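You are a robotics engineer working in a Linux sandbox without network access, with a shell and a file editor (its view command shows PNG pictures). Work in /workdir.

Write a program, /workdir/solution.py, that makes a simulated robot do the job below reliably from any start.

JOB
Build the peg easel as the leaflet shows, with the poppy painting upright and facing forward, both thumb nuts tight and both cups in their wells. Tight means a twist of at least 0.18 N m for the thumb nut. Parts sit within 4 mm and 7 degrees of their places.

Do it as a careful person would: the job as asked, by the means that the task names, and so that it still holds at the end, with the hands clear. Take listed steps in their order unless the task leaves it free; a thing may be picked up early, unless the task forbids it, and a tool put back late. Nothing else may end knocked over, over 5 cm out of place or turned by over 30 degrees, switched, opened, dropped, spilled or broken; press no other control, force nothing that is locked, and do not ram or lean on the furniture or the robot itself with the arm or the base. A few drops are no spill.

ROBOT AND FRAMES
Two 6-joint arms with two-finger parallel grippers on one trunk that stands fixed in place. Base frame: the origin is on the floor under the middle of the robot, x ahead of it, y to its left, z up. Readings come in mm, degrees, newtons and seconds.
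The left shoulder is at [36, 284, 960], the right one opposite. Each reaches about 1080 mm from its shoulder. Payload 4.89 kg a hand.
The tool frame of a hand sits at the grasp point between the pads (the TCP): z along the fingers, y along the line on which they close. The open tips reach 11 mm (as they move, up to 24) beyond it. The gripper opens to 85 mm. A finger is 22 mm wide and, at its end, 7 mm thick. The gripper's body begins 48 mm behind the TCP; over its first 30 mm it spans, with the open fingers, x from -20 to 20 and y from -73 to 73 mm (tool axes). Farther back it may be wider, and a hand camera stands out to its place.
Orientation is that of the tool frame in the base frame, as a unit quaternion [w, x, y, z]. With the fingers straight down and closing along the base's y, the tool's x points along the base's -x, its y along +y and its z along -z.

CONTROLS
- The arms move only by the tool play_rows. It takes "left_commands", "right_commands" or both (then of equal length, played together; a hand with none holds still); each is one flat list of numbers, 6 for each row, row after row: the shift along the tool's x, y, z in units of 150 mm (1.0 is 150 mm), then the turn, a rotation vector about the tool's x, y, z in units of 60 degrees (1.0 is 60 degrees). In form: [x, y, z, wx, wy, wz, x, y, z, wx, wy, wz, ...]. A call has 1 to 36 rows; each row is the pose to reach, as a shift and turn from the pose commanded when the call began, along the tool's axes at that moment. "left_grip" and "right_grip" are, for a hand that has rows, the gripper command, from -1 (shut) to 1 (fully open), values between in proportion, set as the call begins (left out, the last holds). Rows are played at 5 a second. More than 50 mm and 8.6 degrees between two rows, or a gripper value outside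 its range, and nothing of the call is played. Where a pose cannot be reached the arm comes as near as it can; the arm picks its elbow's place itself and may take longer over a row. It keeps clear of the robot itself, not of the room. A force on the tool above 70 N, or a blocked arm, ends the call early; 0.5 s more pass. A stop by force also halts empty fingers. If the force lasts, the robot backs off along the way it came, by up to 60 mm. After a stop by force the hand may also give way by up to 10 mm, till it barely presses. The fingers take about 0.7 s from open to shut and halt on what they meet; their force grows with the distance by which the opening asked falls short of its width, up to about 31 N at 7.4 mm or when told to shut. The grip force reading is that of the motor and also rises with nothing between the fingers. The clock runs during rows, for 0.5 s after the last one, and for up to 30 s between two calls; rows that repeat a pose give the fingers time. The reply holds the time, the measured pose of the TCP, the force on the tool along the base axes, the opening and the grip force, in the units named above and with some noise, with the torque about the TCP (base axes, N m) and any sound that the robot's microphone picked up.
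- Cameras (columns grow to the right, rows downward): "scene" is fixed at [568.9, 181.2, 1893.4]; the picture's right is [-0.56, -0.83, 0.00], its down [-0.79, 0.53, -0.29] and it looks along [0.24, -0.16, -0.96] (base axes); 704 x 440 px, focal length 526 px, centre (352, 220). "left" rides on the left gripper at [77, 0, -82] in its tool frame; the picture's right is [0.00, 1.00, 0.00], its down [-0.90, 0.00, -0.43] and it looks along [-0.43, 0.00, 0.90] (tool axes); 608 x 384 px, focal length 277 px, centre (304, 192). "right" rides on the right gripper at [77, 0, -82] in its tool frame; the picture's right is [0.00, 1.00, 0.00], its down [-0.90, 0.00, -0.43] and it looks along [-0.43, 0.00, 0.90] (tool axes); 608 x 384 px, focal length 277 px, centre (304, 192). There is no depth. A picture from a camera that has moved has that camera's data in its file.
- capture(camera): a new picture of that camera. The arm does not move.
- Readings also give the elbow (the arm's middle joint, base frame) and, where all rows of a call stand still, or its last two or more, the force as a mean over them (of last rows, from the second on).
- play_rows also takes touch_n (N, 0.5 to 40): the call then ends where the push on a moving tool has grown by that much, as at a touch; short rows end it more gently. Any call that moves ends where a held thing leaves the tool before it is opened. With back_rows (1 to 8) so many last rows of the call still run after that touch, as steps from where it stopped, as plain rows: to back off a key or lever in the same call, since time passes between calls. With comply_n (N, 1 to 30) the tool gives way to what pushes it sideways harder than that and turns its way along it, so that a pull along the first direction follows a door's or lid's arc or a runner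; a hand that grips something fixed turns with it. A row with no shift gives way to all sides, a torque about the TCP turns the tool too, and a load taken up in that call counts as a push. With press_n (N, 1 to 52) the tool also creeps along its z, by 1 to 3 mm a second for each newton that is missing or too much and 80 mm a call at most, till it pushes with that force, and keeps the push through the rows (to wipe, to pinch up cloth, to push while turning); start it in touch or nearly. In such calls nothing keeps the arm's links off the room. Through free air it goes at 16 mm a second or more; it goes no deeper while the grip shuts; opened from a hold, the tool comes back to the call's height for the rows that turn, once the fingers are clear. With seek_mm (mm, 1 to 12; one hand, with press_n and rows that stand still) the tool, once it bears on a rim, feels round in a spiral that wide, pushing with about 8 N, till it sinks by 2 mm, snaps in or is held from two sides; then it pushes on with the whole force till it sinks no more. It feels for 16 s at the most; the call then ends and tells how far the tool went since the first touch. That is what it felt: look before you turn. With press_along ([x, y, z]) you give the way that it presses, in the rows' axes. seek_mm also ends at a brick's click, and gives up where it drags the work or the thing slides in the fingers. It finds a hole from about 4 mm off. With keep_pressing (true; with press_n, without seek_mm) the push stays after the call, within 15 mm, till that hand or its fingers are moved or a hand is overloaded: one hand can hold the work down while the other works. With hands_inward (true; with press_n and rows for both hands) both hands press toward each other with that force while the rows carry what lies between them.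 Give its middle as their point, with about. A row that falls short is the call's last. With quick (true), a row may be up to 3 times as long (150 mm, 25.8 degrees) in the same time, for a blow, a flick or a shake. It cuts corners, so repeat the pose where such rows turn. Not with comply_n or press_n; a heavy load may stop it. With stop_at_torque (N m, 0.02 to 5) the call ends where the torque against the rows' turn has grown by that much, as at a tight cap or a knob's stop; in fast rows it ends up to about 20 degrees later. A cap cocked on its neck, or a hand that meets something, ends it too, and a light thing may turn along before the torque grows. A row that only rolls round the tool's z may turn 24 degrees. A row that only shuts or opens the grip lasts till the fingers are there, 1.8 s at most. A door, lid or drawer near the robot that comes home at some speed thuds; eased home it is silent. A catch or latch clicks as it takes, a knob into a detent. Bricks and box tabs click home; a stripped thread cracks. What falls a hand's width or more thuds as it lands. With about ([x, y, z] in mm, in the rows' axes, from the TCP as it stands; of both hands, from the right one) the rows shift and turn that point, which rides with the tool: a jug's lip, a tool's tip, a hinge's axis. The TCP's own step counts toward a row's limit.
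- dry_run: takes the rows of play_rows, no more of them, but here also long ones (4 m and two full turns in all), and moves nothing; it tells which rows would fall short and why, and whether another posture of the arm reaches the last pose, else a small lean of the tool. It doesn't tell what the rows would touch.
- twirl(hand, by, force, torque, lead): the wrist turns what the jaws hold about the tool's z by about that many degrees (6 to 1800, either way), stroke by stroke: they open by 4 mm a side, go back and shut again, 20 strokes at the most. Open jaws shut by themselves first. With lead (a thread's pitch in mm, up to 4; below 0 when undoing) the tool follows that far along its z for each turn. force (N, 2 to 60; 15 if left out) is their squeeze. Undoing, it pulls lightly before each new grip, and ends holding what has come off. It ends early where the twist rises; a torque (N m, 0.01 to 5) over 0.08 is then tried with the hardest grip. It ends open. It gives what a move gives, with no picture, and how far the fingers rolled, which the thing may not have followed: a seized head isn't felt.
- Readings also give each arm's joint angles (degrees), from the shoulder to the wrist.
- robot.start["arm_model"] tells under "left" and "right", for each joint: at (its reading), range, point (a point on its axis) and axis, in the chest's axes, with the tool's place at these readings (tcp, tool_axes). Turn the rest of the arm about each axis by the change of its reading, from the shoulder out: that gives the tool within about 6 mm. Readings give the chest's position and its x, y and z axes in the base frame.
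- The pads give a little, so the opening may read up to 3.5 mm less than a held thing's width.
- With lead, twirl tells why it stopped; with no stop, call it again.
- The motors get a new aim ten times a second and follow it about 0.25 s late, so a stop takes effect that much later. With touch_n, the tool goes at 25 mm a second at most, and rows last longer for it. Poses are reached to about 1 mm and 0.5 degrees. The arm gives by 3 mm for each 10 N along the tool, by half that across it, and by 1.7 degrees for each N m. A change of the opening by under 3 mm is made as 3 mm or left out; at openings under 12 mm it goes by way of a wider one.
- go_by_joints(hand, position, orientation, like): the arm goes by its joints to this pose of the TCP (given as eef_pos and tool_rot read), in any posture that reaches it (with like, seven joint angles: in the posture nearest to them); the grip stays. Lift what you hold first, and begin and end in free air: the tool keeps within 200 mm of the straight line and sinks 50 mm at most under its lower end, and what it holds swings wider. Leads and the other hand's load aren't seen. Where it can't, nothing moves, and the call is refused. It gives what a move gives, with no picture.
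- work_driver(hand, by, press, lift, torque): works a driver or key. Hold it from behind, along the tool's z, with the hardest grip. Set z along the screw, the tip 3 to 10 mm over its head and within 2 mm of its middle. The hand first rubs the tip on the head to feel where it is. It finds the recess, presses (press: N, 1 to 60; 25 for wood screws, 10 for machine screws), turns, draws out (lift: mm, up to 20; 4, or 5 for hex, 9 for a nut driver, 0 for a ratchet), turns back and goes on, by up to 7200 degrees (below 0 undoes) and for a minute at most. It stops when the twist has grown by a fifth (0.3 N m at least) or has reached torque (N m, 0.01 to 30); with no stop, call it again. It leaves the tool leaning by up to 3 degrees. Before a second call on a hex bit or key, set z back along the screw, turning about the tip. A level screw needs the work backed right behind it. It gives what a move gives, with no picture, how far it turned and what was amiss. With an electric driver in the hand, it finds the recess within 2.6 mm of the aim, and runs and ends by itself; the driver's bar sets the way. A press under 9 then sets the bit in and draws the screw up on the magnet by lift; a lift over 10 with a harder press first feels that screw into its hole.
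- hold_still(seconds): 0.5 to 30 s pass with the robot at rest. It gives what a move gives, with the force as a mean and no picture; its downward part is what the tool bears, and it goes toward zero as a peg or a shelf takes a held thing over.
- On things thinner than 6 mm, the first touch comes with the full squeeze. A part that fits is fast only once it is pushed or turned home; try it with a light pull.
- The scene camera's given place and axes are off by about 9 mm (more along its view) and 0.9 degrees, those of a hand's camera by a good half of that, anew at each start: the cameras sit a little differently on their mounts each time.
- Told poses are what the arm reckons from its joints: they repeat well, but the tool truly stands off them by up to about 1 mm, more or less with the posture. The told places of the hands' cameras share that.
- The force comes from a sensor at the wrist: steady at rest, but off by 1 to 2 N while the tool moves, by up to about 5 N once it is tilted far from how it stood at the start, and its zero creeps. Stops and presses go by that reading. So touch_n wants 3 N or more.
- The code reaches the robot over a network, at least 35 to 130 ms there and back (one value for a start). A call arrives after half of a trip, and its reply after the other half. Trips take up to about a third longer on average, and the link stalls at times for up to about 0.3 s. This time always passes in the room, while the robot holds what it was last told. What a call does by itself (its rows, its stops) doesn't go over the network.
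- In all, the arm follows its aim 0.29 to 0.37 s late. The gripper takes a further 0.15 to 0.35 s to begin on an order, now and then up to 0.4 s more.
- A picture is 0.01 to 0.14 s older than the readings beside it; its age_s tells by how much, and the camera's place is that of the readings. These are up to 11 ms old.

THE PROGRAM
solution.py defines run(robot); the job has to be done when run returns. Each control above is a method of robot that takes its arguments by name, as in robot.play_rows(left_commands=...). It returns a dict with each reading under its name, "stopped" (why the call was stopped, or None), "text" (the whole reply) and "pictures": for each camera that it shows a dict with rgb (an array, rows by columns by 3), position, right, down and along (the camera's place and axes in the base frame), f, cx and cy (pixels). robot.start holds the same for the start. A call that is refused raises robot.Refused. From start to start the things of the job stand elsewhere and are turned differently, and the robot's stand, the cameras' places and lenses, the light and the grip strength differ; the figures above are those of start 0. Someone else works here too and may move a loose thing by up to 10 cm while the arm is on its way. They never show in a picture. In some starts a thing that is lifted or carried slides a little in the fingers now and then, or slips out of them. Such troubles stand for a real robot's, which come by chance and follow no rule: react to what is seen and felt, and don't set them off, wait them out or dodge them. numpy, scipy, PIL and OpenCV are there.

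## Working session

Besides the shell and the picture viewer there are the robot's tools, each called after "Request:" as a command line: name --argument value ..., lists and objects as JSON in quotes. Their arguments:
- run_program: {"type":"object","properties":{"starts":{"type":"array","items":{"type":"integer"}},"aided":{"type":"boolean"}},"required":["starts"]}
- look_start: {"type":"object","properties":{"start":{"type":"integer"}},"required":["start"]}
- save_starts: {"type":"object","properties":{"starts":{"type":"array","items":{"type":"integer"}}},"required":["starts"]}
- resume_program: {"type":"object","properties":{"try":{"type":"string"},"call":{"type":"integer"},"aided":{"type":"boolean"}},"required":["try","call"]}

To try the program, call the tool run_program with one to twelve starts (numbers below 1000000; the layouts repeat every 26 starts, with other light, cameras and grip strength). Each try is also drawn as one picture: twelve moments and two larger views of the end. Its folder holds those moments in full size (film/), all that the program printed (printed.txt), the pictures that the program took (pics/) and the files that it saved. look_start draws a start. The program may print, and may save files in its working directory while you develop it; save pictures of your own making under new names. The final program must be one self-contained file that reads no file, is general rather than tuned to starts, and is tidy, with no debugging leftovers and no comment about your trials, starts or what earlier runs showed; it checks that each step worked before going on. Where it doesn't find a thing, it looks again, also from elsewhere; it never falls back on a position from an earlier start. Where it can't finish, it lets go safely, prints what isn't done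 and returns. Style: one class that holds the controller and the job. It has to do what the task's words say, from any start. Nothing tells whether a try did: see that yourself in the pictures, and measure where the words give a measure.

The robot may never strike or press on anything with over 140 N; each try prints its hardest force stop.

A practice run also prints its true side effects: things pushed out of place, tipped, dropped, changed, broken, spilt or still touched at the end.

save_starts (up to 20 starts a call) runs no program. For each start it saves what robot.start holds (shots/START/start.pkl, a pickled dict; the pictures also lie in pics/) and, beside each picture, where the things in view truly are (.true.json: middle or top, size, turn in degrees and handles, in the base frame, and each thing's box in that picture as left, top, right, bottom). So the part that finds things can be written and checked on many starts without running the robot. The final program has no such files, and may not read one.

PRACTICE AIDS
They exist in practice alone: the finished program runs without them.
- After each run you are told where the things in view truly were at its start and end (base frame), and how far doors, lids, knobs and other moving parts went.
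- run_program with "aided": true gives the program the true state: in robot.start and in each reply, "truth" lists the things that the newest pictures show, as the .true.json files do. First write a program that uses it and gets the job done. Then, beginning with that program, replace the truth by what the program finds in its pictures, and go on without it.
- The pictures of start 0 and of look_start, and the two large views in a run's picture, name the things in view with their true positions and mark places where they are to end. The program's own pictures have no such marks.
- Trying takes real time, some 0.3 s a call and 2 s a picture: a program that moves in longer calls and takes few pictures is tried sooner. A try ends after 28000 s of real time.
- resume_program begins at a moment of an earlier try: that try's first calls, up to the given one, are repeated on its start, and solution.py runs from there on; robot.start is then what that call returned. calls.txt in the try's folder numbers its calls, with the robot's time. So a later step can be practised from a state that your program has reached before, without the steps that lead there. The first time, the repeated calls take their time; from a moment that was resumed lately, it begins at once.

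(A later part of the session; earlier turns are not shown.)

```bash
cd /workdir; cp -r src tmp/src_bak13; wc -l src/*.py; cat src/80_job.py; cat src/70_hand.py
```

```text
   450 src/10_head.py
   370 src/20_arm.py
   241 src/30_see.py
   263 src/40_find.py
   202 src/50_look.py
   181 src/60_plan.py
   191 src/70_hand.py
   335 src/75_mount.py
   119 src/77_nut.py
   207 src/80_job.py
  2559 total

    # ------------------------------------------------------------ the job

    def task(self, model, seat, entry, tight=None, play=0.4, mouths=((0, 0, 0),), hosts=(), way=-MAST[:3, 2],
             slants=STEEP):
        """A part's seat on the base and how it gets there.

        The part goes along way; entry and tight tell how far before the seat it first meets the easel and where its
        mouths (points of the part) have to be right within play. hosts are the sides of the uprights that take it.
        """
        return Record(model=model, seat=seat, entry=entry, tight=tight or entry, play=play, hosts=hosts, way=way,
                      mouths=np.array(mouths, float), slants=slants, depths=(2, 16) if slants is LEVEL else (2,),
                      yaw=-90 if model is UPRIGHT or model is PEG else 90, twin=EYE,
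                      part=None, unseen=0, checks=0, crept=False, fast=False, done=False)

    def leaflet(self):
        """The tasks in the order of the leaflet."""
        feet, both = MAST @ shift(z=-SOCKET_DEPTH), (-1, 1)

        def pair(y, z):
            return [(-60, y, z), (60, y, z)]

        return ([self.task(UPRIGHT, feet @ shift(-60 * sign), SOCKET_DEPTH) for sign in both]
                + [self.task(PEG, feet @ shift(-60 * sign, -8, 56) @ turn("x", 90), 26, mouths=[(0, 0, -26)],
                             hosts=[-sign], way=MAST[:3, 1]) for sign in both]
                + [self.task(LEDGE, feet @ shift(0, -11, 63.5), 206.5, 176.5, 0.5, pair(11, 0), both, slants=LEVEL),
                   self.task(PAINTING, feet @ shift(0, -17, 83.5), 15, 10, 0.7, pair(0, 0)),
                   self.task(HOLDER, feet @ shift(0, -11, 204.5), 65.5, 26.5, 0.6, pair(11, 9), both, slants=LEVEL),
                   self.task(RAIL, feet @ shift(z=240), 30, 30, 0.6, pair(0, 0), both, slants=LEVEL)]
                + [self.task(NUT, feet @ shift(60 * sign, 0, 256), 14, hosts=[sign], slants=LEVEL) for sign in both]
                + [self.task(CUP, shift(45 * sign, -78.5, 20), 10, way=-UP) for sign in both])

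    def stand(self, task):
        """Where the base is worked on: between the boards, near the table's edge and away from the next long part.

        With its front away from the robot, it is turned a little so that the nearer arm gets round to the wells.
        """
        x = np.clip(EASY_REACH, self.table.near + 118, self.table.near + 148)
        y = np.mean([board.pose[1, 3] for board in self.all_of(BOARD)])
        yaw = task.yaw + 1.5 * np.degrees(np.arctan2(y, x)) * (task.yaw > 0)
        aside = 25 * np.sign(y - self.middle(self.all_of(UPRIGHT if task.yaw < 0 else LEDGE)[0])[1])
        places = []
        for ahead, left in product(np.arange(0, max(FULL_REACH - x, 1), 10), range(-40, 41, 4)):
            pose = shift(x + ahead, y + left, self.table.height) @ turn("z", yaw)
            room = self.room_among(self.base_at(pose), self.family(self.base), 10)
            places.append((2 * ahead + abs(left - aside) - 20 * room + 40 * self.shake(), len(places), pose))
        return min(places)[2]

    def let_go(self, task, keep):
        """Frees the hands, unless keep lets one hold on to its part."""
        for side in SIDES:
            thing, self.aim[side] = self.held[side], self.tool(side)
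            if not thing:
                continue
            if thing is self.base:
                flat = frame(np.r_[thing.pose[:2, 3], self.table.height], UP, thing.pose[:3, 1] * [1, 1, 0])
                if self.still_holds(side):
                    self.set_down(side, flat)
                else:
                    self.draw_back(side, thing.width + 12)
                thing.pose = flat
            elif self.still_holds(side):
                self.withdraw(side, task)
                if not keep:
                    self.put_away(side)
            else:
                height, misses = self.offsets(task, thing.pose)
                above, aside = (130, 70) if thing.model is PAINTING else (30, 8)
                if height < task.entry + above and length(misses).max() < aside:
                    self.book(task, thing, 0.0)
                else:
                    self.lose(thing)
                self.draw_back(side, thing.width + 12)

    def recover(self, task, keep):
        """After a setback: frees the hands and looks where things are."""
        self.let_go(task, keep)
        for side in SIDES:
            if not self.held[side]:
                self.park(side)
        self.inspect(self.base, self.free_hand(self.base))
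        while self.lost:
            self.find_again(self.lost[-1])
            self.lost.pop()

    def review(self):
        """Looks the easel over, and takes up again the tasks whose parts are no longer in place."""
        tasks = [task for task in self.tasks if task.done and task.model is not PEG]
        if not tasks:
            return
        points = self.cloud(self.base)[::6]
        pictures = [picture for side in SIDES for picture in self.look_at(side, points, 340, 1, (35, 50))]
        self.find_easel(pictures)
        for task in tasks:
            thing = task.part
            shown = max((self.in_sight(picture, self.cloud(thing), thing).mean() for picture in pictures), default=0)
            if shown > 0.5 and self.likeness(pictures, thing) < 0.6 * thing.model.enough:
                task.done = bool(self.examine(task)) and self.is_home(task)

    def doubt_parts(self):
        for task in self.tasks:
            task.checks = 4 * (task.done and (task.model is PEG or task.model is PAINTING))

    def secure_peg(self, task, pictures):
        covered = self.all_of(LEDGE)[0].seat is not None
        height = self.offsets(task, self.where(task.part))[0]
        task.crept = not pictures or height > 3.5
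        if not pictures or not task.checks or not 1.5 < height < (6 if covered else task.entry):
            task.checks, task.done = 0, covered or not task.crept
        elif covered:
            self.pull_home(task, pictures, height)
        else:
            self.push_home(task)

    def secure_painting(self, task, pictures):
        aside = carry(inverse(task.seat) @ task.part.seat, PAINTING.middle)[0]
        task.crept = not pictures or abs(aside) > 3.5
        if pictures and task.checks and abs(aside) > 2:
            self.push_aside(task, aside)
        else:
            task.checks = 0

    def secure_parts(self):
        """Sets pegs and painting right again where moving the base or turning a nut has shifted them."""
        if any(self.held.values()):
            return
        distance, turned = apart(self.base.pose, self.secured_at)
        if distance > 7 or turned > 3:
            self.doubt_parts()
        self.secured_at = self.base.pose
        for task in self.tasks:
            secure = self.secure_peg if task.model is PEG else self.secure_painting
            while task.checks:
                task.checks -= 1
                secure(task, self.examine(task))

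    def do(self, task):
        """Sets the base right for a task and mounts its part, unless an earlier task turns out to need doing again."""
        if task.yaw != self.yaw or apart(self.base.pose, self.site)[0] > 35:
            self.set_base(task)
        self.secure_parts()
        if self.next_task() is task:
            self.install(task)
            task.done, task.crept = True, False
            if task.model is NUT:
                self.doubt_parts()

    def set_base(self, task):
        """Brings the base to its stand, laying aside what is in its way."""
        self.let_go(task, keep=False)
        self.yaw, self.secured_at = None, EYE
        for _ in range(4):
            self.site = self.stand(task)
            if self.move_base(self.site):
                self.site, self.yaw = self.base.pose, task.yaw
                return self.review()
            self.make_room()
        raise Setback("the base cannot be carried to its place")

    def next_task(self):
        """The first task that is open, unless other kinds of parts have been built over its place."""
        tasks = list(dropwhile(lambda task: task.done, self.tasks))
        return tasks[0] if tasks and all(t.model is tasks[0].model for t in tasks if t.done) else None

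    def persist(self, step, task):
        """Does a step, and does it again after each setback."""
        self.berth = 0
        for attempt in range(8):
            try:
                self.doubt = min(max(attempt - 1, 0), 3)
                if attempt:
                    self.recover(task, keep=attempt % 2)
                return step(task)
            except TROUBLES as trouble:
                print(f"Setback: {trouble}.")
        raise Setback("too many setbacks")

    def finish(self, _):
        self.secure_parts()
        self.review()

    def build(self):
        self.take_stock()
        for _ in range(2 * len(self.tasks)):
            task = self.next_task()
            if task is None:
                break
            self.persist(self.do, task)
            if all(task.done for task in self.tasks):
                self.persist(self.finish, task)

    def clear_hands(self):
        self.park_other("left")
        self.park_other("right")

    def run(self):
        for step in (self.build, lambda: self.let_go(self.next_task(), keep=False), self.clear_hands):
            try:
                step()
            except TROUBLES as trouble:
                print(f"Cannot go on: {trouble}.")
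        undone = [task.model.name for task in self.tasks if task.crept or not task.done]
        print("Not done: " + ", ".join(undone) if undone else "The easel is built.")


def run(robot):
    EaselBuilder(robot).run()

    # ------------------------------------------------------------ taking and setting down

    def still_holds(self, side):
        thing = self.held[side]
        return bool(thing) and max(thing.width - 6, 1) < self.gap(side) < thing.width + 4

    def check_hold(self, side):
        if not self.still_holds(side):
            raise Setback(f"the {self.held[side].model.name} has left the fingers")

    def shows_depth(self, thing, pictures):
        """Whether the pictures tell how far a held thing is from its hand's camera; a cup mirrors too much for that."""
        return len(pictures) > 1 and thing.model is not CUP

    def grip_freedom(self, thing, pictures):
        free = self.shows_depth(thing, pictures) or not thing.model.round
        return self.freedom(thing, [3, 0.4, 2 if free else 0.15, 0.7, 5 if free else 1.5, 0.7], SIGHT)

    def fit_grip(self, side, pictures):
        """Fits how a thing sits in the fingers; the hand's own picture is the first."""
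        thing = self.held[side]
        start, tries, deep = thing.grip, [], self.shows_depth(thing, pictures)
        trials = [(depth, 0) for depth in (0, 3, -3, 6, -6)] if deep else [(0, 0), (0, 8)]
        for attempt in range(len(trials) + 12):
            if attempt < len(trials):
                slide, slack = shift(z=trials[attempt][0]), trials[attempt][1]
            elif max(tries)[0] < thing.model.enough:
                slide = twist(self.random.normal(size=6) * [4, 0, 3 * deep, 0, 8, 0])
            else:
                break
            thing.grip = SIGHT @ slide @ inverse(SIGHT) @ start
            self.fit(pictures, [self.grip_freedom(thing, pictures)], (5, 3, 2, 1.5), slack)
            tries.append((self.likeness(pictures, thing), attempt, thing.grip))
        likeness, _, thing.grip = max(tries)
        thing.pose = self.aim[side] @ thing.grip
        return likeness

    def measure_grip(self, side):
        self.check_hold(side)
        return self.fit_grip(side, [self.capture(side)])

    def grasp(self, thing, plan, pictures):
        """Closes the fingers on a loose thing, after a last look that it is still there."""
        side, grasp = plan.side, plan.grasp
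        thing.pose, thing.tries = plan.pose, thing.tries + 1
        if self.arm_room(side, [plan.pose @ grasp.pose]) < 90:
            self.park_other(side)
        self.travel(side, plan.pose @ grasp.pose @ shift(z=-60), gap=plan.opening)
        pictures = [self.capture(side)] + pictures
        self.settle(pictures, thing, drifts=self.drifts(pictures))
        if self.likeness(pictures[:1], thing) < (0.85 - 0.1 * self.doubt) * thing.model.enough:
            raise Setback(f"the {thing.model.name} is no longer where it was")
        tool = self.where(thing) @ grasp.pose
        self.line(side, tool @ shift(z=-26))
        self.line(side, tool, step=5, touch_n=6)
        if apart(self.tool(side), tool)[0] > 4 + self.doubt:
            self.line(side, tool @ shift(z=-60))
            raise Setback(f"the fingers met something on their way to the {thing.model.name}")
        short = (inverse(self.aim[side]) @ tool)[2, 3]
        self.set_gap(side, 0)
        thing.grip, thing.width, self.held[side] = shift(z=short) @ inverse(grasp.pose), grasp.width, thing
        if not self.still_holds(side):
            self.draw_back(side, plan.opening)
            raise Setback(f"the fingers missed the {thing.model.name}")
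        thing.pose, thing.seat, thing.tries = self.aim[side] @ thing.grip, None, 0

    def take(self, thing, plan, pictures):
        self.grasp(thing, plan, pictures)
        self.line(plan.side, shift(z=40) @ self.aim[plan.side], step=12)
        self.measure_grip(plan.side)

    def draw_back(self, side, opening):
        """Opens the fingers and draws them back."""
        self.held[side] = None
        if self.gap(side) < opening - 3:
            self.play(side, [self.aim[side]] * 5, min(opening, 85))
        if apart(self.tool(side), self.aim[side])[0] > 1.5:
            self.aim[side] = self.tool(side)
        for back in (50, 30):
            if self.solve_joints(side, self.aim[side] @ shift(z=-back))[1] > 0:
                self.line(side, self.aim[side] @ shift(z=-back), step=12)
                break

    def set_down(self, side, place):
        """Lowers what a hand holds onto place till it touches, and lets go."""
        thing = self.held[side]
        self.line(side, shift(z=6) @ place @ inverse(thing.grip), step=12)
        self.line(side, shift(z=-3) @ place @ inverse(thing.grip), step=2, touch_n=4)
        self.draw_back(side, thing.width + 12)
        thing.pose = place

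    def move_base(self, goal):
        """Lifts the base a little and carries it to goal, in two goes if it is far; tells whether there was a way."""
        base = self.base
        for _ in range(6):
            pictures = self.inspect(base, self.free_hand(base))
            distance, turned = apart(base.pose, goal)
            if distance < 10 and turned < 4:
                return True
            if self.room_among(self.base_at(goal), self.family(base)) < 2:
                return False
            stops = [goal] + [goal @ turn("z", yaw) for yaw in (90, -90, 180) if distance > 15]
            plan = next(filter(None, map(self.choose_carry, stops)), None)
            if plan is None:
                return False
            self.park_other(plan.side)
            self.grasp(base, plan, pictures)
            self.line(plan.side, plan.way[0] @ inverse(base.grip), step=8)
            if self.play(plan.side, [pose @ inverse(base.grip) for pose in plan.way[1:-1]]):
                raise Setback("the base was stopped on its way")
            self.set_down(plan.side, plan.way[-1])
        raise Setback("the base does not stay at its place")

    def make_room(self):
        """Lays the loose thing elsewhere that is nearest to the base or to its site."""
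        balls = np.vstack([self.base_at(self.base.pose), self.base_at(self.site)])
        thing = min((t for t in self.loose() if t is not self.base), key=lambda t: 15 * self.shake()
                    + self.room_among(balls, [other for other in self.things if other is not t], 500))
        pictures = self.inspect(thing, self.free_hand(thing))
        plan = self.choose(thing, thing.pose, {side: [0] * len(thing.model.grasps) for side in SIDES})
        if plan is None:
            return self.drag(thing)
        self.take(thing, plan, pictures)
        self.put_away(plan.side)

    def lay_down(self, side, place):
        thing = self.held[side]
        self.travel(side, shift(z=40) @ place @ inverse(thing.grip))
        self.measure_grip(side)
        self.set_down(side, place)

    def put_away(self, side):
        """Lays what a hand holds at a free place: as it lies best, or else as it hangs."""
        thing = self.held[side]
        model = thing.model
        for rest in (model.rests[0], resting(DOWN @ thing.grip, model.cloud, model.middle)):
            places = self.free_places(thing, rest, thing.pose[1, 3])[:100]
            for place, twin in product(places, model.twins[::3] if model.round else model.twins):
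                tool = place @ twin @ inverse(thing.grip)
                path = [tool, tool @ shift(z=-50), shift(z=40) @ tool]
                if tool[2, 2] < -0.5 and self.strain(side, path, thing.width + 12, [thing]) < np.inf:
                    return self.lay_down(side, place @ twin)
        raise Setback(f"there is no place to lay the {model.name}")

    def drag(self, thing):
        """Draws a thing that no grasp can take to where there is more room."""
        plan = self.choose_drag(thing)
        if plan is None:
            raise Setback(f"no grasp can take the {thing.model.name}")
        side, tool = plan.side, plan.tool
        self.park_other(side)
        self.travel(side, tool @ shift(z=-50), gap=plan.gap)
        self.line(side, shift(z=10) @ tool)
        if self.line(side, shift(z=-5) @ tool, step=2, touch_n=3):
            shares = np.linspace(0, 1, int(length(plan.move) / 3))
            rows = [shift(*share * plan.move) @ self.aim[side] for share in shares]
            self.play(side, rows, press_n=4, press_along=(-tool[2, :3]).tolist())
            thing.pose = shift(*plan.move) @ thing.pose
        self.line(side, shift(z=10) @ self.aim[side], step=5)
        self.line(side, self.aim[side] @ shift(z=-40))

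    def fetch(self, task):
        """Takes a part for task in a grasp that can mount it, and gives the hand.

        If need be the part is first laid down anew, or drawn to another place where grasps keep failing.
        """
        for _ in range(6):
            things = [t for t in self.loose() if t.model is task.model]
            costs = self.seat_costs(things[0], task)
            plans = [self.choose(t, t.pose, costs) for t in things]
            thing, plan = min(zip(things, plans), key=lambda pair: pair[1].cost if pair[1] else np.inf)
            pictures = self.inspect(thing, plan.side if plan else self.free_hand(thing))
            if self.lies_flat(thing) and thing.pose[2, 1] < 0:
                raise Setback("the painting lies face up, and no grasp can take it")
            if thing.tries > 2 and thing.model is not PAINTING:
                thing.tries = 0
                self.drag(thing)
                continue
            costs = self.seat_costs(thing, task)
            plan = self.choose(thing, thing.pose, costs)
            if plan:
                self.take(thing, plan, pictures)
                return plan.side
            plan = self.choose_detour(thing, costs)
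            if plan:
                self.take(thing, plan, pictures)
                self.lay_down(plan.side, plan.place)
            else:
                self.drag(thing)
        raise Setback(f"the {task.model.name} cannot be brought into a fit grasp")
```

```bash
cd /workdir; cat src/50_look.py src/60_plan.py
```

```text
    # ------------------------------------------------------------ looking

    def survey(self, jitter):
        """Pictures of the whole table from both hands."""
        views = [(800, 440, 330, -10, 8), (840, 280, 300, -80, 5), (830, 40, 320, -70, -12),
                 (810, 60, 320, 0, 0), (820, 90, 290, 100, 8), (800, 300, 320, 70, 12)]
        pictures = []
        for side, sign in SIDES.items():
            if self.held[side]:
                continue
            self.park_other(side)
            for view in views:
                x, y, distance, yaw, pitch = view + jitter * self.random.normal(size=5) * [30, 40, 15, 15, 5]
                pose = turn("z", yaw * sign) @ turn("y", pitch) @ DOWN
                pose = shift(*[x, y * sign, self.table.height] - carry(pose @ LENS, [0, -36, distance + 10])) @ pose
                if self.route(side, pose) is not None:
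                    self.travel(side, pose, gap=85)
                    pictures.append(self.capture(side))
        return pictures

    def calibrate(self, pictures, things, reaches, slack=0):
        """Fits how the cameras sit on the hands together with the poses of things."""
        unknowns = [self.unknown(self.mount, side, [5, 5, 6, 0.6, 0.6, 0.6]) for side in SIDES]
        for thing in things:
            flat = thing.model is BASE or thing.model is BOARD
            unknowns.append(self.freedom(thing, [10, 10, 0.05, 0.05, 0.05, 5] if flat else [3, 3, 2, 2, 2, 2]))
        self.fit(pictures, unknowns, reaches, slack)

    def find_base(self, pictures):
        """Finds the base, and with it roughly how the cameras sit on the hands."""
        for pose in self.outline_guesses(BASE, BASE.rests[0], pictures, self.window(), 3):
            base, self.mount = self.new_thing(BASE, pose), {side: EYE for side in SIDES}
            self.calibrate(pictures, [base], (4, 4, 3, 2, 1.5, 1.5), slack=14)
            if self.likeness(pictures, base) > self.enough(BASE):
                self.base, self.things = base, [base]
                return

    def sharpen(self, pictures):
        """Calibrates the cameras on all large things that are known, and then takes out each picture's own drift."""
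        things, drifts = [t for t in self.things if t.model.colour in ("wood", "board")], self.drifts(pictures)
        self.calibrate(pictures, things, (3, 2, 1.5))
        self.fit(pictures, drifts, (3, 2, 1.5), also=things)

    def find_edges(self, pictures):
        """Finds the table's near edge, and the foot of the leaflet behind the boards."""
        boards = np.mean([board.pose[0, 3] for board in self.all_of(BOARD)])
        grid = self.grid(((boards - 290, -500), (boards - 165, 500)), 2.0)
        edges = self.slopes_from_above(pictures, "canvas", grid, self.table.height).real.mean(1)
        self.table.near, self.table.far = grid[0][np.argmax(edges), 0], boards + 170

    def window(self, beyond=0):
        """The corners of the part of the table on which things are looked for."""
        near, far = self.table.near or 600, self.table.far or 1060
        return np.array([(near, -590 - beyond), (far + beyond, 590 + beyond)])

    def find_all(self, model, count, pictures):
        """Adds things of a model to the known ones, till there are count of them."""
        rests = model.rests if self.doubt else model.rests[:1]
        for likeness, thing in self.search(model, pictures, self.window(), rests, 3 + 2 * count + self.doubt):
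            if likeness > self.enough(model) and len(self.all_of(model)) < count and not self.crowded(thing):
                self.things.append(thing)
        if model is BOARD and len(self.all_of(model)) == count:
            self.sharpen(pictures)
            self.find_edges(pictures)

    def take_stock(self):
        """Finds the table's edge and every part, looking again from other places for what is missing."""
        pictures = self.survey(jitter=False)
        self.trim_cameras(pictures)
        self.balance_cameras(pictures)
        for self.doubt in range(4):
            if self.doubt:
                pictures += self.survey(jitter=True)
            if self.base:
                self.sharpen(pictures)
            else:
                self.find_base(pictures)
            for model, count in STOCK:
                if self.base and len(self.all_of(model)) < count:
                    self.find_all(model, count, pictures)
            missing = [model.name for model, count in STOCK if len(self.all_of(model)) < count]
            if not missing:
                break
        else:
            raise Setback("not found: " + ", ".join(missing))
        self.sharpen(pictures)
        self.things.append(self.new_thing(RACK, self.all_of(PAINTING)[0].pose))

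    def vantage(self, side, points, distance, slants, taken=(), without=None, coming=()):
        """A tool pose within easy reach that shows the points well, from another side than the eyes taken.

        It keeps clear of the poses that the other tool is coming to.
        """
        centre, other = points.mean(0), np.vstack([self.other_arm(side, pose) for pose in [None, *coming]])
        balls = self.body(OTHER[side], self.aim[OTHER[side]], self.gap(OTHER[side]))
        things = [(t.model, self.where(t)) for t in self.things if t is not without]
        rolls = np.array([turn("z", roll) for roll in range(0, 360, 30)])
        poses, costs = [], []
        for slant, azimuth in product({*slants, min(slants) - 15}, range(0, 360, 20)):
            ray = shift(*centre) @ turn("z", azimuth) @ turn("y", 180 - slant)
            alike = sum(max(0, 1 - angle(-ray[:3, 2], before - centre) / 60) for before in taken)
            for scale in (1, 1.25, 1.6):
                hid = 1 - self.unblocked(carry(ray, [0, 0, -scale * distance]), points, balls, things).mean()
                poses += list(ray @ rolls @ shift(0, 0.12 * scale * distance, -scale * distance) @ inverse(LENS))
                costs += [5 * hid + 4 * alike + 3 * (scale - 1) + 0.7 * (slant not in slants)] * len(rolls)
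        joints, spare = self.solve_joints(side, poses)
        effort = length((joints - self.solve_joints(side, self.aim[side])[0]) * [1, 1, 0.6, 0.6, 0.6, 0.3])
        order = [k for k in np.argsort(costs + effort / 100) if spare[k] > 10]
        clear = (poses[k] for k in order if self.free_room(side, poses[k], other, 85) > 14)
        return next((pose for pose in islice(clear, 6) if self.route(side, pose) is not None), None)

    def look_at(self, side, points, distance, count, slants=(20, 35), without=None):
        """Up to count pictures of the points from different sides."""
        pictures = []
        for _ in range(count):
            taken = [picture.told[:3, 3] for picture in pictures]
            pose = self.vantage(side, points, distance, slants, taken, without)
            if pose is None:
                self.park_other(side)
                pose = self.vantage(side, points, distance, slants, taken, without)
            if pose is None and not pictures and self.park(side):
                pose = self.vantage(side, points, distance, slants, taken, without)
            if pose is not None:
                self.travel(side, pose, gap=85)
                pictures.append(self.capture(side))
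        return pictures

    def loose(self):
        return [t for t in self.things if t.seat is None and t.model.grasps and not self.is_held(t)]

    def is_gone(self, pictures, thing):
        """Whether the pictures show a thing's place well, and the thing is not there."""
        shown = sum(self.in_sight(p, carry(thing.pose, thing.model.cloud), thing).mean() for p in pictures
                    if length(p.told[:3, 3] - self.middle(thing)) < 380)
        if shown < 1.3 or self.likeness(pictures, thing) > 0.8 * thing.model.enough:
            return False
        before = thing.pose
        if self.settle(pictures, thing, rough=True) > thing.model.enough:
            return False
        thing.pose = before
        return True

    def lose(self, thing):
        """Books a thing as fallen to the table, to be looked for."""
        thing.pose, thing.seat = shift(*self.middle(thing)[:2], self.table.height) @ thing.model.rests[0], None
        thing.fell = True
        self.lost.append(thing)

    def free_hand(self, thing):
        """The empty hand that is nearest to a thing."""
        empty = [side for side in SIDES if not self.held[side]]
        return max(empty, key=lambda side: SIDES[side] * (self.middle(thing)[1] - 1))

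    def candidates(self, thing, pictures, window, count):
        """Where in the window a known thing may be instead: pairs of likeness and pose, the best first."""
        everything, family = self.things, self.family(thing)
        self.things = [t for t in everything if not any(t is member for member in family)]
        try:
            found = self.search(thing.model, pictures, window, thing.model.rests, count) if pictures else []
            return [(likeness, t.pose) for likeness, t in found if not self.crowded(t)]
        finally:
            self.things = everything

    def find_again(self, thing):
        """Looks for a thing that is missed, round its place and then all over the table; tells whether it has moved."""
        model, centre = thing.model, np.r_[self.middle(thing)[:2], self.table.height + 10]
        side, distance = self.free_hand(thing), 330 if len(self.family(thing)) == 1 else 470
        around = centre + np.vstack([ring(70, 8)[0], ring(130, 8)[0]])
        pictures = []
        for reach in (150, 1000, 1000):
            if reach < 1000:
                pictures += self.look_at(side, around, distance, 3, (10, 25), thing)
            else:
                pictures += self.survey(jitter=len(pictures) > 3)
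            window = np.clip([centre[:2] - reach, centre[:2] + reach], *self.window(90))
            for likeness, pose in self.candidates(thing, pictures, window, 5):
                if likeness > self.enough(model):
                    thing.pose = pose
                    return length((self.middle(thing) - centre)[:2]) > 8
        raise Setback(f"the {model.name} cannot be found")

    def inspect(self, thing, side):
        """Measures a loose thing from close by, and follows up whatever is seen to have been moved."""
        model = thing.model
        for _ in range(3):
            pictures = self.look_at(side, carry(thing.pose, model.cloud[::3]), 165 + 0.7 * model.radius,
                                    3 if model.round else 2, without=thing)
            if model is PAINTING and thing.fell and not self.lies_flat(thing):
                pictures += self.look_at(side, carry(thing.pose, FIELD), 230, 1, STEEP)
                self.turn_by_motif(pictures, thing)
            others = [t for t in self.loose() if t is not thing and self.is_gone(pictures, t)]
            best = self.unstick(pictures, thing, self.settle(pictures, thing, rough=True))
            if (model.round or self.lies_flat(thing)) and best < 0.8:
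                window = self.middle(thing)[:2] + np.array([[-1], [1]]) * (30 if model.round else 70)
                for likeness, pose in self.candidates(thing, pictures, window, 2):
                    if likeness > best:
                        best, thing.pose = likeness, pose
            moved = [self.find_again(other) for other in others + [thing] * int(best < self.enough(model))]
            if best >= self.enough(model) and not any(moved):
                return pictures
        raise Setback(f"the {model.name} cannot be made out")

    # ------------------------------------------------------------ choosing grasps

    def shake(self):
        """A random extra cost that grows with the setbacks, so that another way gets its turn."""
        return self.doubt * self.random.random()

    def strain(self, side, poses, gap, without=(), brush=0.0):
        """The cost of the tool passing through poses: low with room and reach to spare, infinite without."""
        joints, spare = self.solve_joints(side, poses)
        if spare.min() < 3 or np.abs(np.diff(joints, axis=0)).max() > 60:
            return np.inf
        least = 40.0
        for pose in poses:
            balls = self.body(side, pose, gap)
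            balls[:, 3] += 4 * (balls[:, 3] > 12)
            least = min(least, self.room(balls, without, ground=6) + brush)
            if least < 1.2:
                return np.inf
        roll = np.abs(joints[:, 5]).max()
        return 8 / least + 20 / (spare.min() + 5) + roll / 400 + max(roll - 155, 0) / 8 + self.shake()

    def can_shut(self, side, tool, width, thing):
        """Whether the fingers get to a thing of this width without taking another one that lies between them."""
        return self.room_among(self.body(side, tool, width), [thing] + self.all_of(BOARD)) > -0.5

    def pick_options(self, side, thing, pose):
        """For each grasp that can take the thing at pose: its cost, the thing's pose as a twin, and the opening."""
        options, family = {}, self.family(thing)
        if thing.model.round and abs(pose[2, 2]) < 0.99:
            pose = frame(pose[:3, 3], pose[:3, 2], np.cross(UP, pose[:3, 2]))
        for index, grasp in enumerate(thing.model.grasps):
            tools = [(pose @ twin, pose @ twin @ grasp.pose) for twin in thing.model.twins]
            tools = [pair for pair in tools if pair[1][2, 2] < -0.5 and abs(pair[1][2, 1]) < 0.8]
            for place, tool in tools:
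                path = [tool, tool @ shift(z=-20), tool @ shift(z=-60), shift(z=40) @ tool]
                for margin, brush, extra in ((14, 0, 0), (7, 0, 1), (6, 2.5, 6)):
                    cost = extra + 2 * (1 + tool[2, 2]) + 2 * abs(tool[2, 1]) + grasp.cost
                    if cost < options.get(index, [np.inf])[0]:
                        cost += self.strain(side, path, grasp.width + margin, family[:1], brush)
                        if cost < options.get(index, [np.inf])[0] and self.can_shut(side, tool, grasp.width, thing):
                            options[index] = (cost, place, grasp.width + margin)
        return options

    def seat_of(self, task, twin, height=0.0):
        """A part's pose on the base, height mm short of its seat, as the uprights that take it really stand."""
        pose = shift(*-height * task.way) @ task.seat @ twin
        hosts = [t for t in self.all_of(UPRIGHT) if t.seat is not None and np.sign(t.seat[0, 3]) in task.hosts]
        if not hosts:
            return pose
        top = UPRIGHT.cloud[UPRIGHT.cloud[:, 2] > 170]
        meant, real = (np.vstack([carry(getattr(t, key), top) for t in hosts]) for key in ("meant", "seat"))
        rotation = Rotation.align_vectors(real - real.mean(0), meant - meant.mean(0))[0]
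        return shift(*real.mean(0)) @ spin(rotation.as_rotvec(degrees=True)) @ shift(*-meant.mean(0)) @ pose

    def approach(self, task, twin, grip, height):
        """The tool pose that holds a part height mm short of its seat."""
        return self.base.pose @ self.seat_of(task, twin, height) @ inverse(grip)

    def stop_short(self, task, grip, width):
        """How far from its seat a part comes to a stop: a nut at its thread, a peg where the fingertips would touch."""
        if task.model is not PEG:
            return THREAD_LENGTH * (task.model is NUT)
        corners = carry(inverse(grip), [[x, 0, tip(width)] for x in (-11, 11)])
        return max(0.0, 2 - corners[:, 2].min())

    def seat_option(self, side, thing, task, grip, width, brush=0.0):
        """The cost of mounting a part that is held with this grip, and the twin of its seat that is easiest."""
        short = self.stop_short(task, grip, width)
        heights = np.linspace(short * (task.model is PEG), task.entry + 25, 3 + int(task.entry / 40))
        best = (np.inf, None)
        if short > 13 or task.model is NUT and angle(grip[:3, 2], -UP) > 8:
            return best
        for twin in task.model.twins:
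            path = [self.approach(task, twin, grip, height) for height in heights]
            if path[0][2, 2] < 0.1:
                cost = self.strain(side, [path[0] @ shift(z=-45)] + path, width + 10, [thing], brush)
                best = min(best, (cost, twin), key=lambda option: option[0])
        return best

    def seat_costs(self, thing, task):
        return {side: [self.seat_option(side, thing, task, inverse(grasp.pose), grasp.width)[0]
                       for grasp in thing.model.grasps] for side in SIDES}

    def choose(self, thing, pose, follow_costs):
        """The cheapest way to take a thing at pose, given what each grasp costs afterwards; None if there is none."""
        plans = [Record(cost=cost + follow_costs[side][index], side=side, grasp=thing.model.grasps[index], pose=place,
                        opening=opening)
                 for side in SIDES if min(follow_costs[side]) < np.inf
                 for index, (cost, place, opening) in self.pick_options(side, thing, pose).items()]
        return min((plan for plan in plans if plan.cost < np.inf), key=lambda plan: plan.cost, default=None)

    def free_places(self, thing, rest, toward):
        """Poses in which a thing would rest clear of everything else; roomy ones with y near toward come first."""
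        model, places, boards = thing.model, [], self.all_of(BOARD)
        window = (self.table.near + 50, -495), (self.table.near + 300, 500)
        for (x, y), yaw in product(np.dstack(self.grid(window, 45)).reshape(-1, 2),
                                   range(0, 360, 360 if model.round and abs(rest[2, 2]) > 0.99 else 45)):
            pose = shift(x, y, self.table.height) @ turn("z", yaw) @ rest
            points = carry(pose, model.cloud[::2])
            over = np.min([(np.abs(carry(inverse(b.pose), points)[:, :2]) - [150, 130]).max(1) for b in boards], 0)
            if points[:, 0].min() > self.table.near + 25 and (over.min() > 6 or over.max() < -12):
                lift = BOARD_THICKNESS * (over.max() < 0)
                room = min(self.room_among(dots(points + lift * UP), [thing] + boards, 40),
                           distances(points, self.site, FOOTPRINT).min())
                if room > 12:
                    remote = abs(x - self.table.near - 110) + 0.6 * abs(y - toward)
                    places.append((remote / 10 - room, len(places), shift(z=lift) @ pose))
        return [place[2] for place in sorted(places)]

    def choose_detour(self, thing, seat_costs):
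        """The cheapest way to take a thing and lay it anew that leads on to a grasp that can mount it, or None."""
        def options(pose):
            return {(side, k): option for side in SIDES for k, option in self.pick_options(side, thing, pose).items()}

        now, places = options(thing.pose), {}
        later = {(side, k): cost for side in SIDES for k, cost in enumerate(seat_costs[side])}
        stops = [options(place) for rest in thing.model.lays for toward in (thing.pose[1, 3], 0) if now
                 for place in self.free_places(thing, rest, toward)[:24]]
        for stop in 3 * stops:
            onward = min((cost + later[key] for key, (cost, _, _) in stop.items()), default=np.inf) + 5
            for key, (cost, place, _) in stop.items():
                if cost + onward < later[key]:
                    later[key], places[key] = cost + onward, place
        plans = [Record(cost=cost + later[side, k], side=side, grasp=thing.model.grasps[k], pose=pose, opening=opening,
                        place=places[side, k])
                 for (side, k), (cost, pose, opening) in now.items() if (side, k) in places]
        return min(plans, key=lambda plan: plan.cost, default=None)

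    def choose_drag(self, thing):
        """A way to draw a hemmed-in thing out with the fingertips on its top; None if there is none."""
        model, boards = thing.model, self.all_of(BOARD)
        place, half, is_rod = model.solids[0]
        points, bulk = carry(thing.pose, model.cloud) + 3 * UP, carry(thing.pose, place[:3, 3])
        top = bulk + 99 * UP * crossing(bulk[None], bulk + 99 * UP, thing.pose @ place, half, is_rod)[1]
        least, moves = min(self.room_among(dots(points), [thing]), 2) - 0.5, []
        for move in np.vstack([ring(distance, 16)[0] for distance in (20, 35, 55)]):
            way = np.vstack([points + share * move for share in (0.25, 0.5, 0.75, 1)])
            if self.room_among(dots(way), [thing]) > least and (bulk + move)[0] > self.table.near + 40:
                room = self.room_among(dots(points + move), [thing] + boards, 60)
                moves.append((length(move) / 8 - room - 3 * self.shake(), len(moves), move))
        plans, gap = [], 22 * (model is CUP and thing.pose[2, 2] > 0.6)
        for _, _, move in sorted(moves)[:10]:
            is_free = any(self.pick_options(side, thing, shift(*move) @ thing.pose) for side in SIDES)
            for side, yaw, tilt in product(SIDES, range(0, 360, 30), (0, 25, -25)):
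                tool = shift(*top + 0.2 * abs(tilt) * UP) @ turn("z", yaw) @ turn("y", 180 + tilt) @ shift(z=-tip(gap))
                path = [tool @ shift(z=-50), tool, shift(*move) @ tool, shift(*move) @ tool @ shift(z=-50)]
                cost = self.strain(side, path, gap, [thing]) + abs(tilt) / 10 + 10 * (not is_free)
                plans.append(Record(cost=cost, side=side, tool=tool, move=move, gap=gap))
            if min(plan.cost for plan in plans) < 10:
                break
        return min((plan for plan in plans if plan.cost < np.inf), key=lambda plan: plan.cost, default=None)

    def base_at(self, pose):
        """Points of the base, and of what is built on it, if it stood at pose."""
        return dots(carry(pose @ inverse(self.base.pose), self.cloud(self.base)))

    def choose_carry(self, goal):
        """A hand, a grasp and a low way by which the base gets to goal; None if there is none."""
        base, plans = self.base, []
        family = self.family(base)
        rotation = untwist(inverse(base.pose) @ goal)[5]
        ways = []
        for yaw in (rotation, rotation - 360 * np.sign(rotation))[:1 + (abs(rotation) > 150)]:
            for lift, early in product((14, 28, 48), (1, 0.5, 2)):
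                steps = np.linspace(0, 1, 6 + int(abs(yaw) / 8))
                way = [shift(*(goal - base.pose)[:3, 3] * t ** early + lift * UP) @ base.pose @ turn("z", yaw * t)
                       for t in steps]
                if min(self.room(self.base_at(pose), family) for pose in way) > 6:
                    ways += [way + [goal]] * int(self.room_among(self.base_at(goal), family) > 1)
                    break
        for side, way in product(SIDES, ways):
            for index, (cost, _, opening) in self.pick_options(side, base, base.pose).items():
                grasp = BASE.grasps[index]
                path = [pose @ grasp.pose for pose in way] + [goal @ grasp.pose @ shift(z=-60)]
                start, base.pose = base.pose, goal
                cost += self.strain(side, path[-3:], opening, family[:1], brush=4)
                base.pose = start
                cost += self.strain(side, path, opening, family)
                plans.append(Record(cost=cost, side=side, grasp=grasp, pose=base.pose, opening=opening, way=way))
        return min((plan for plan in plans if plan.cost < np.inf), key=lambda plan: plan.cost, default=None)
```

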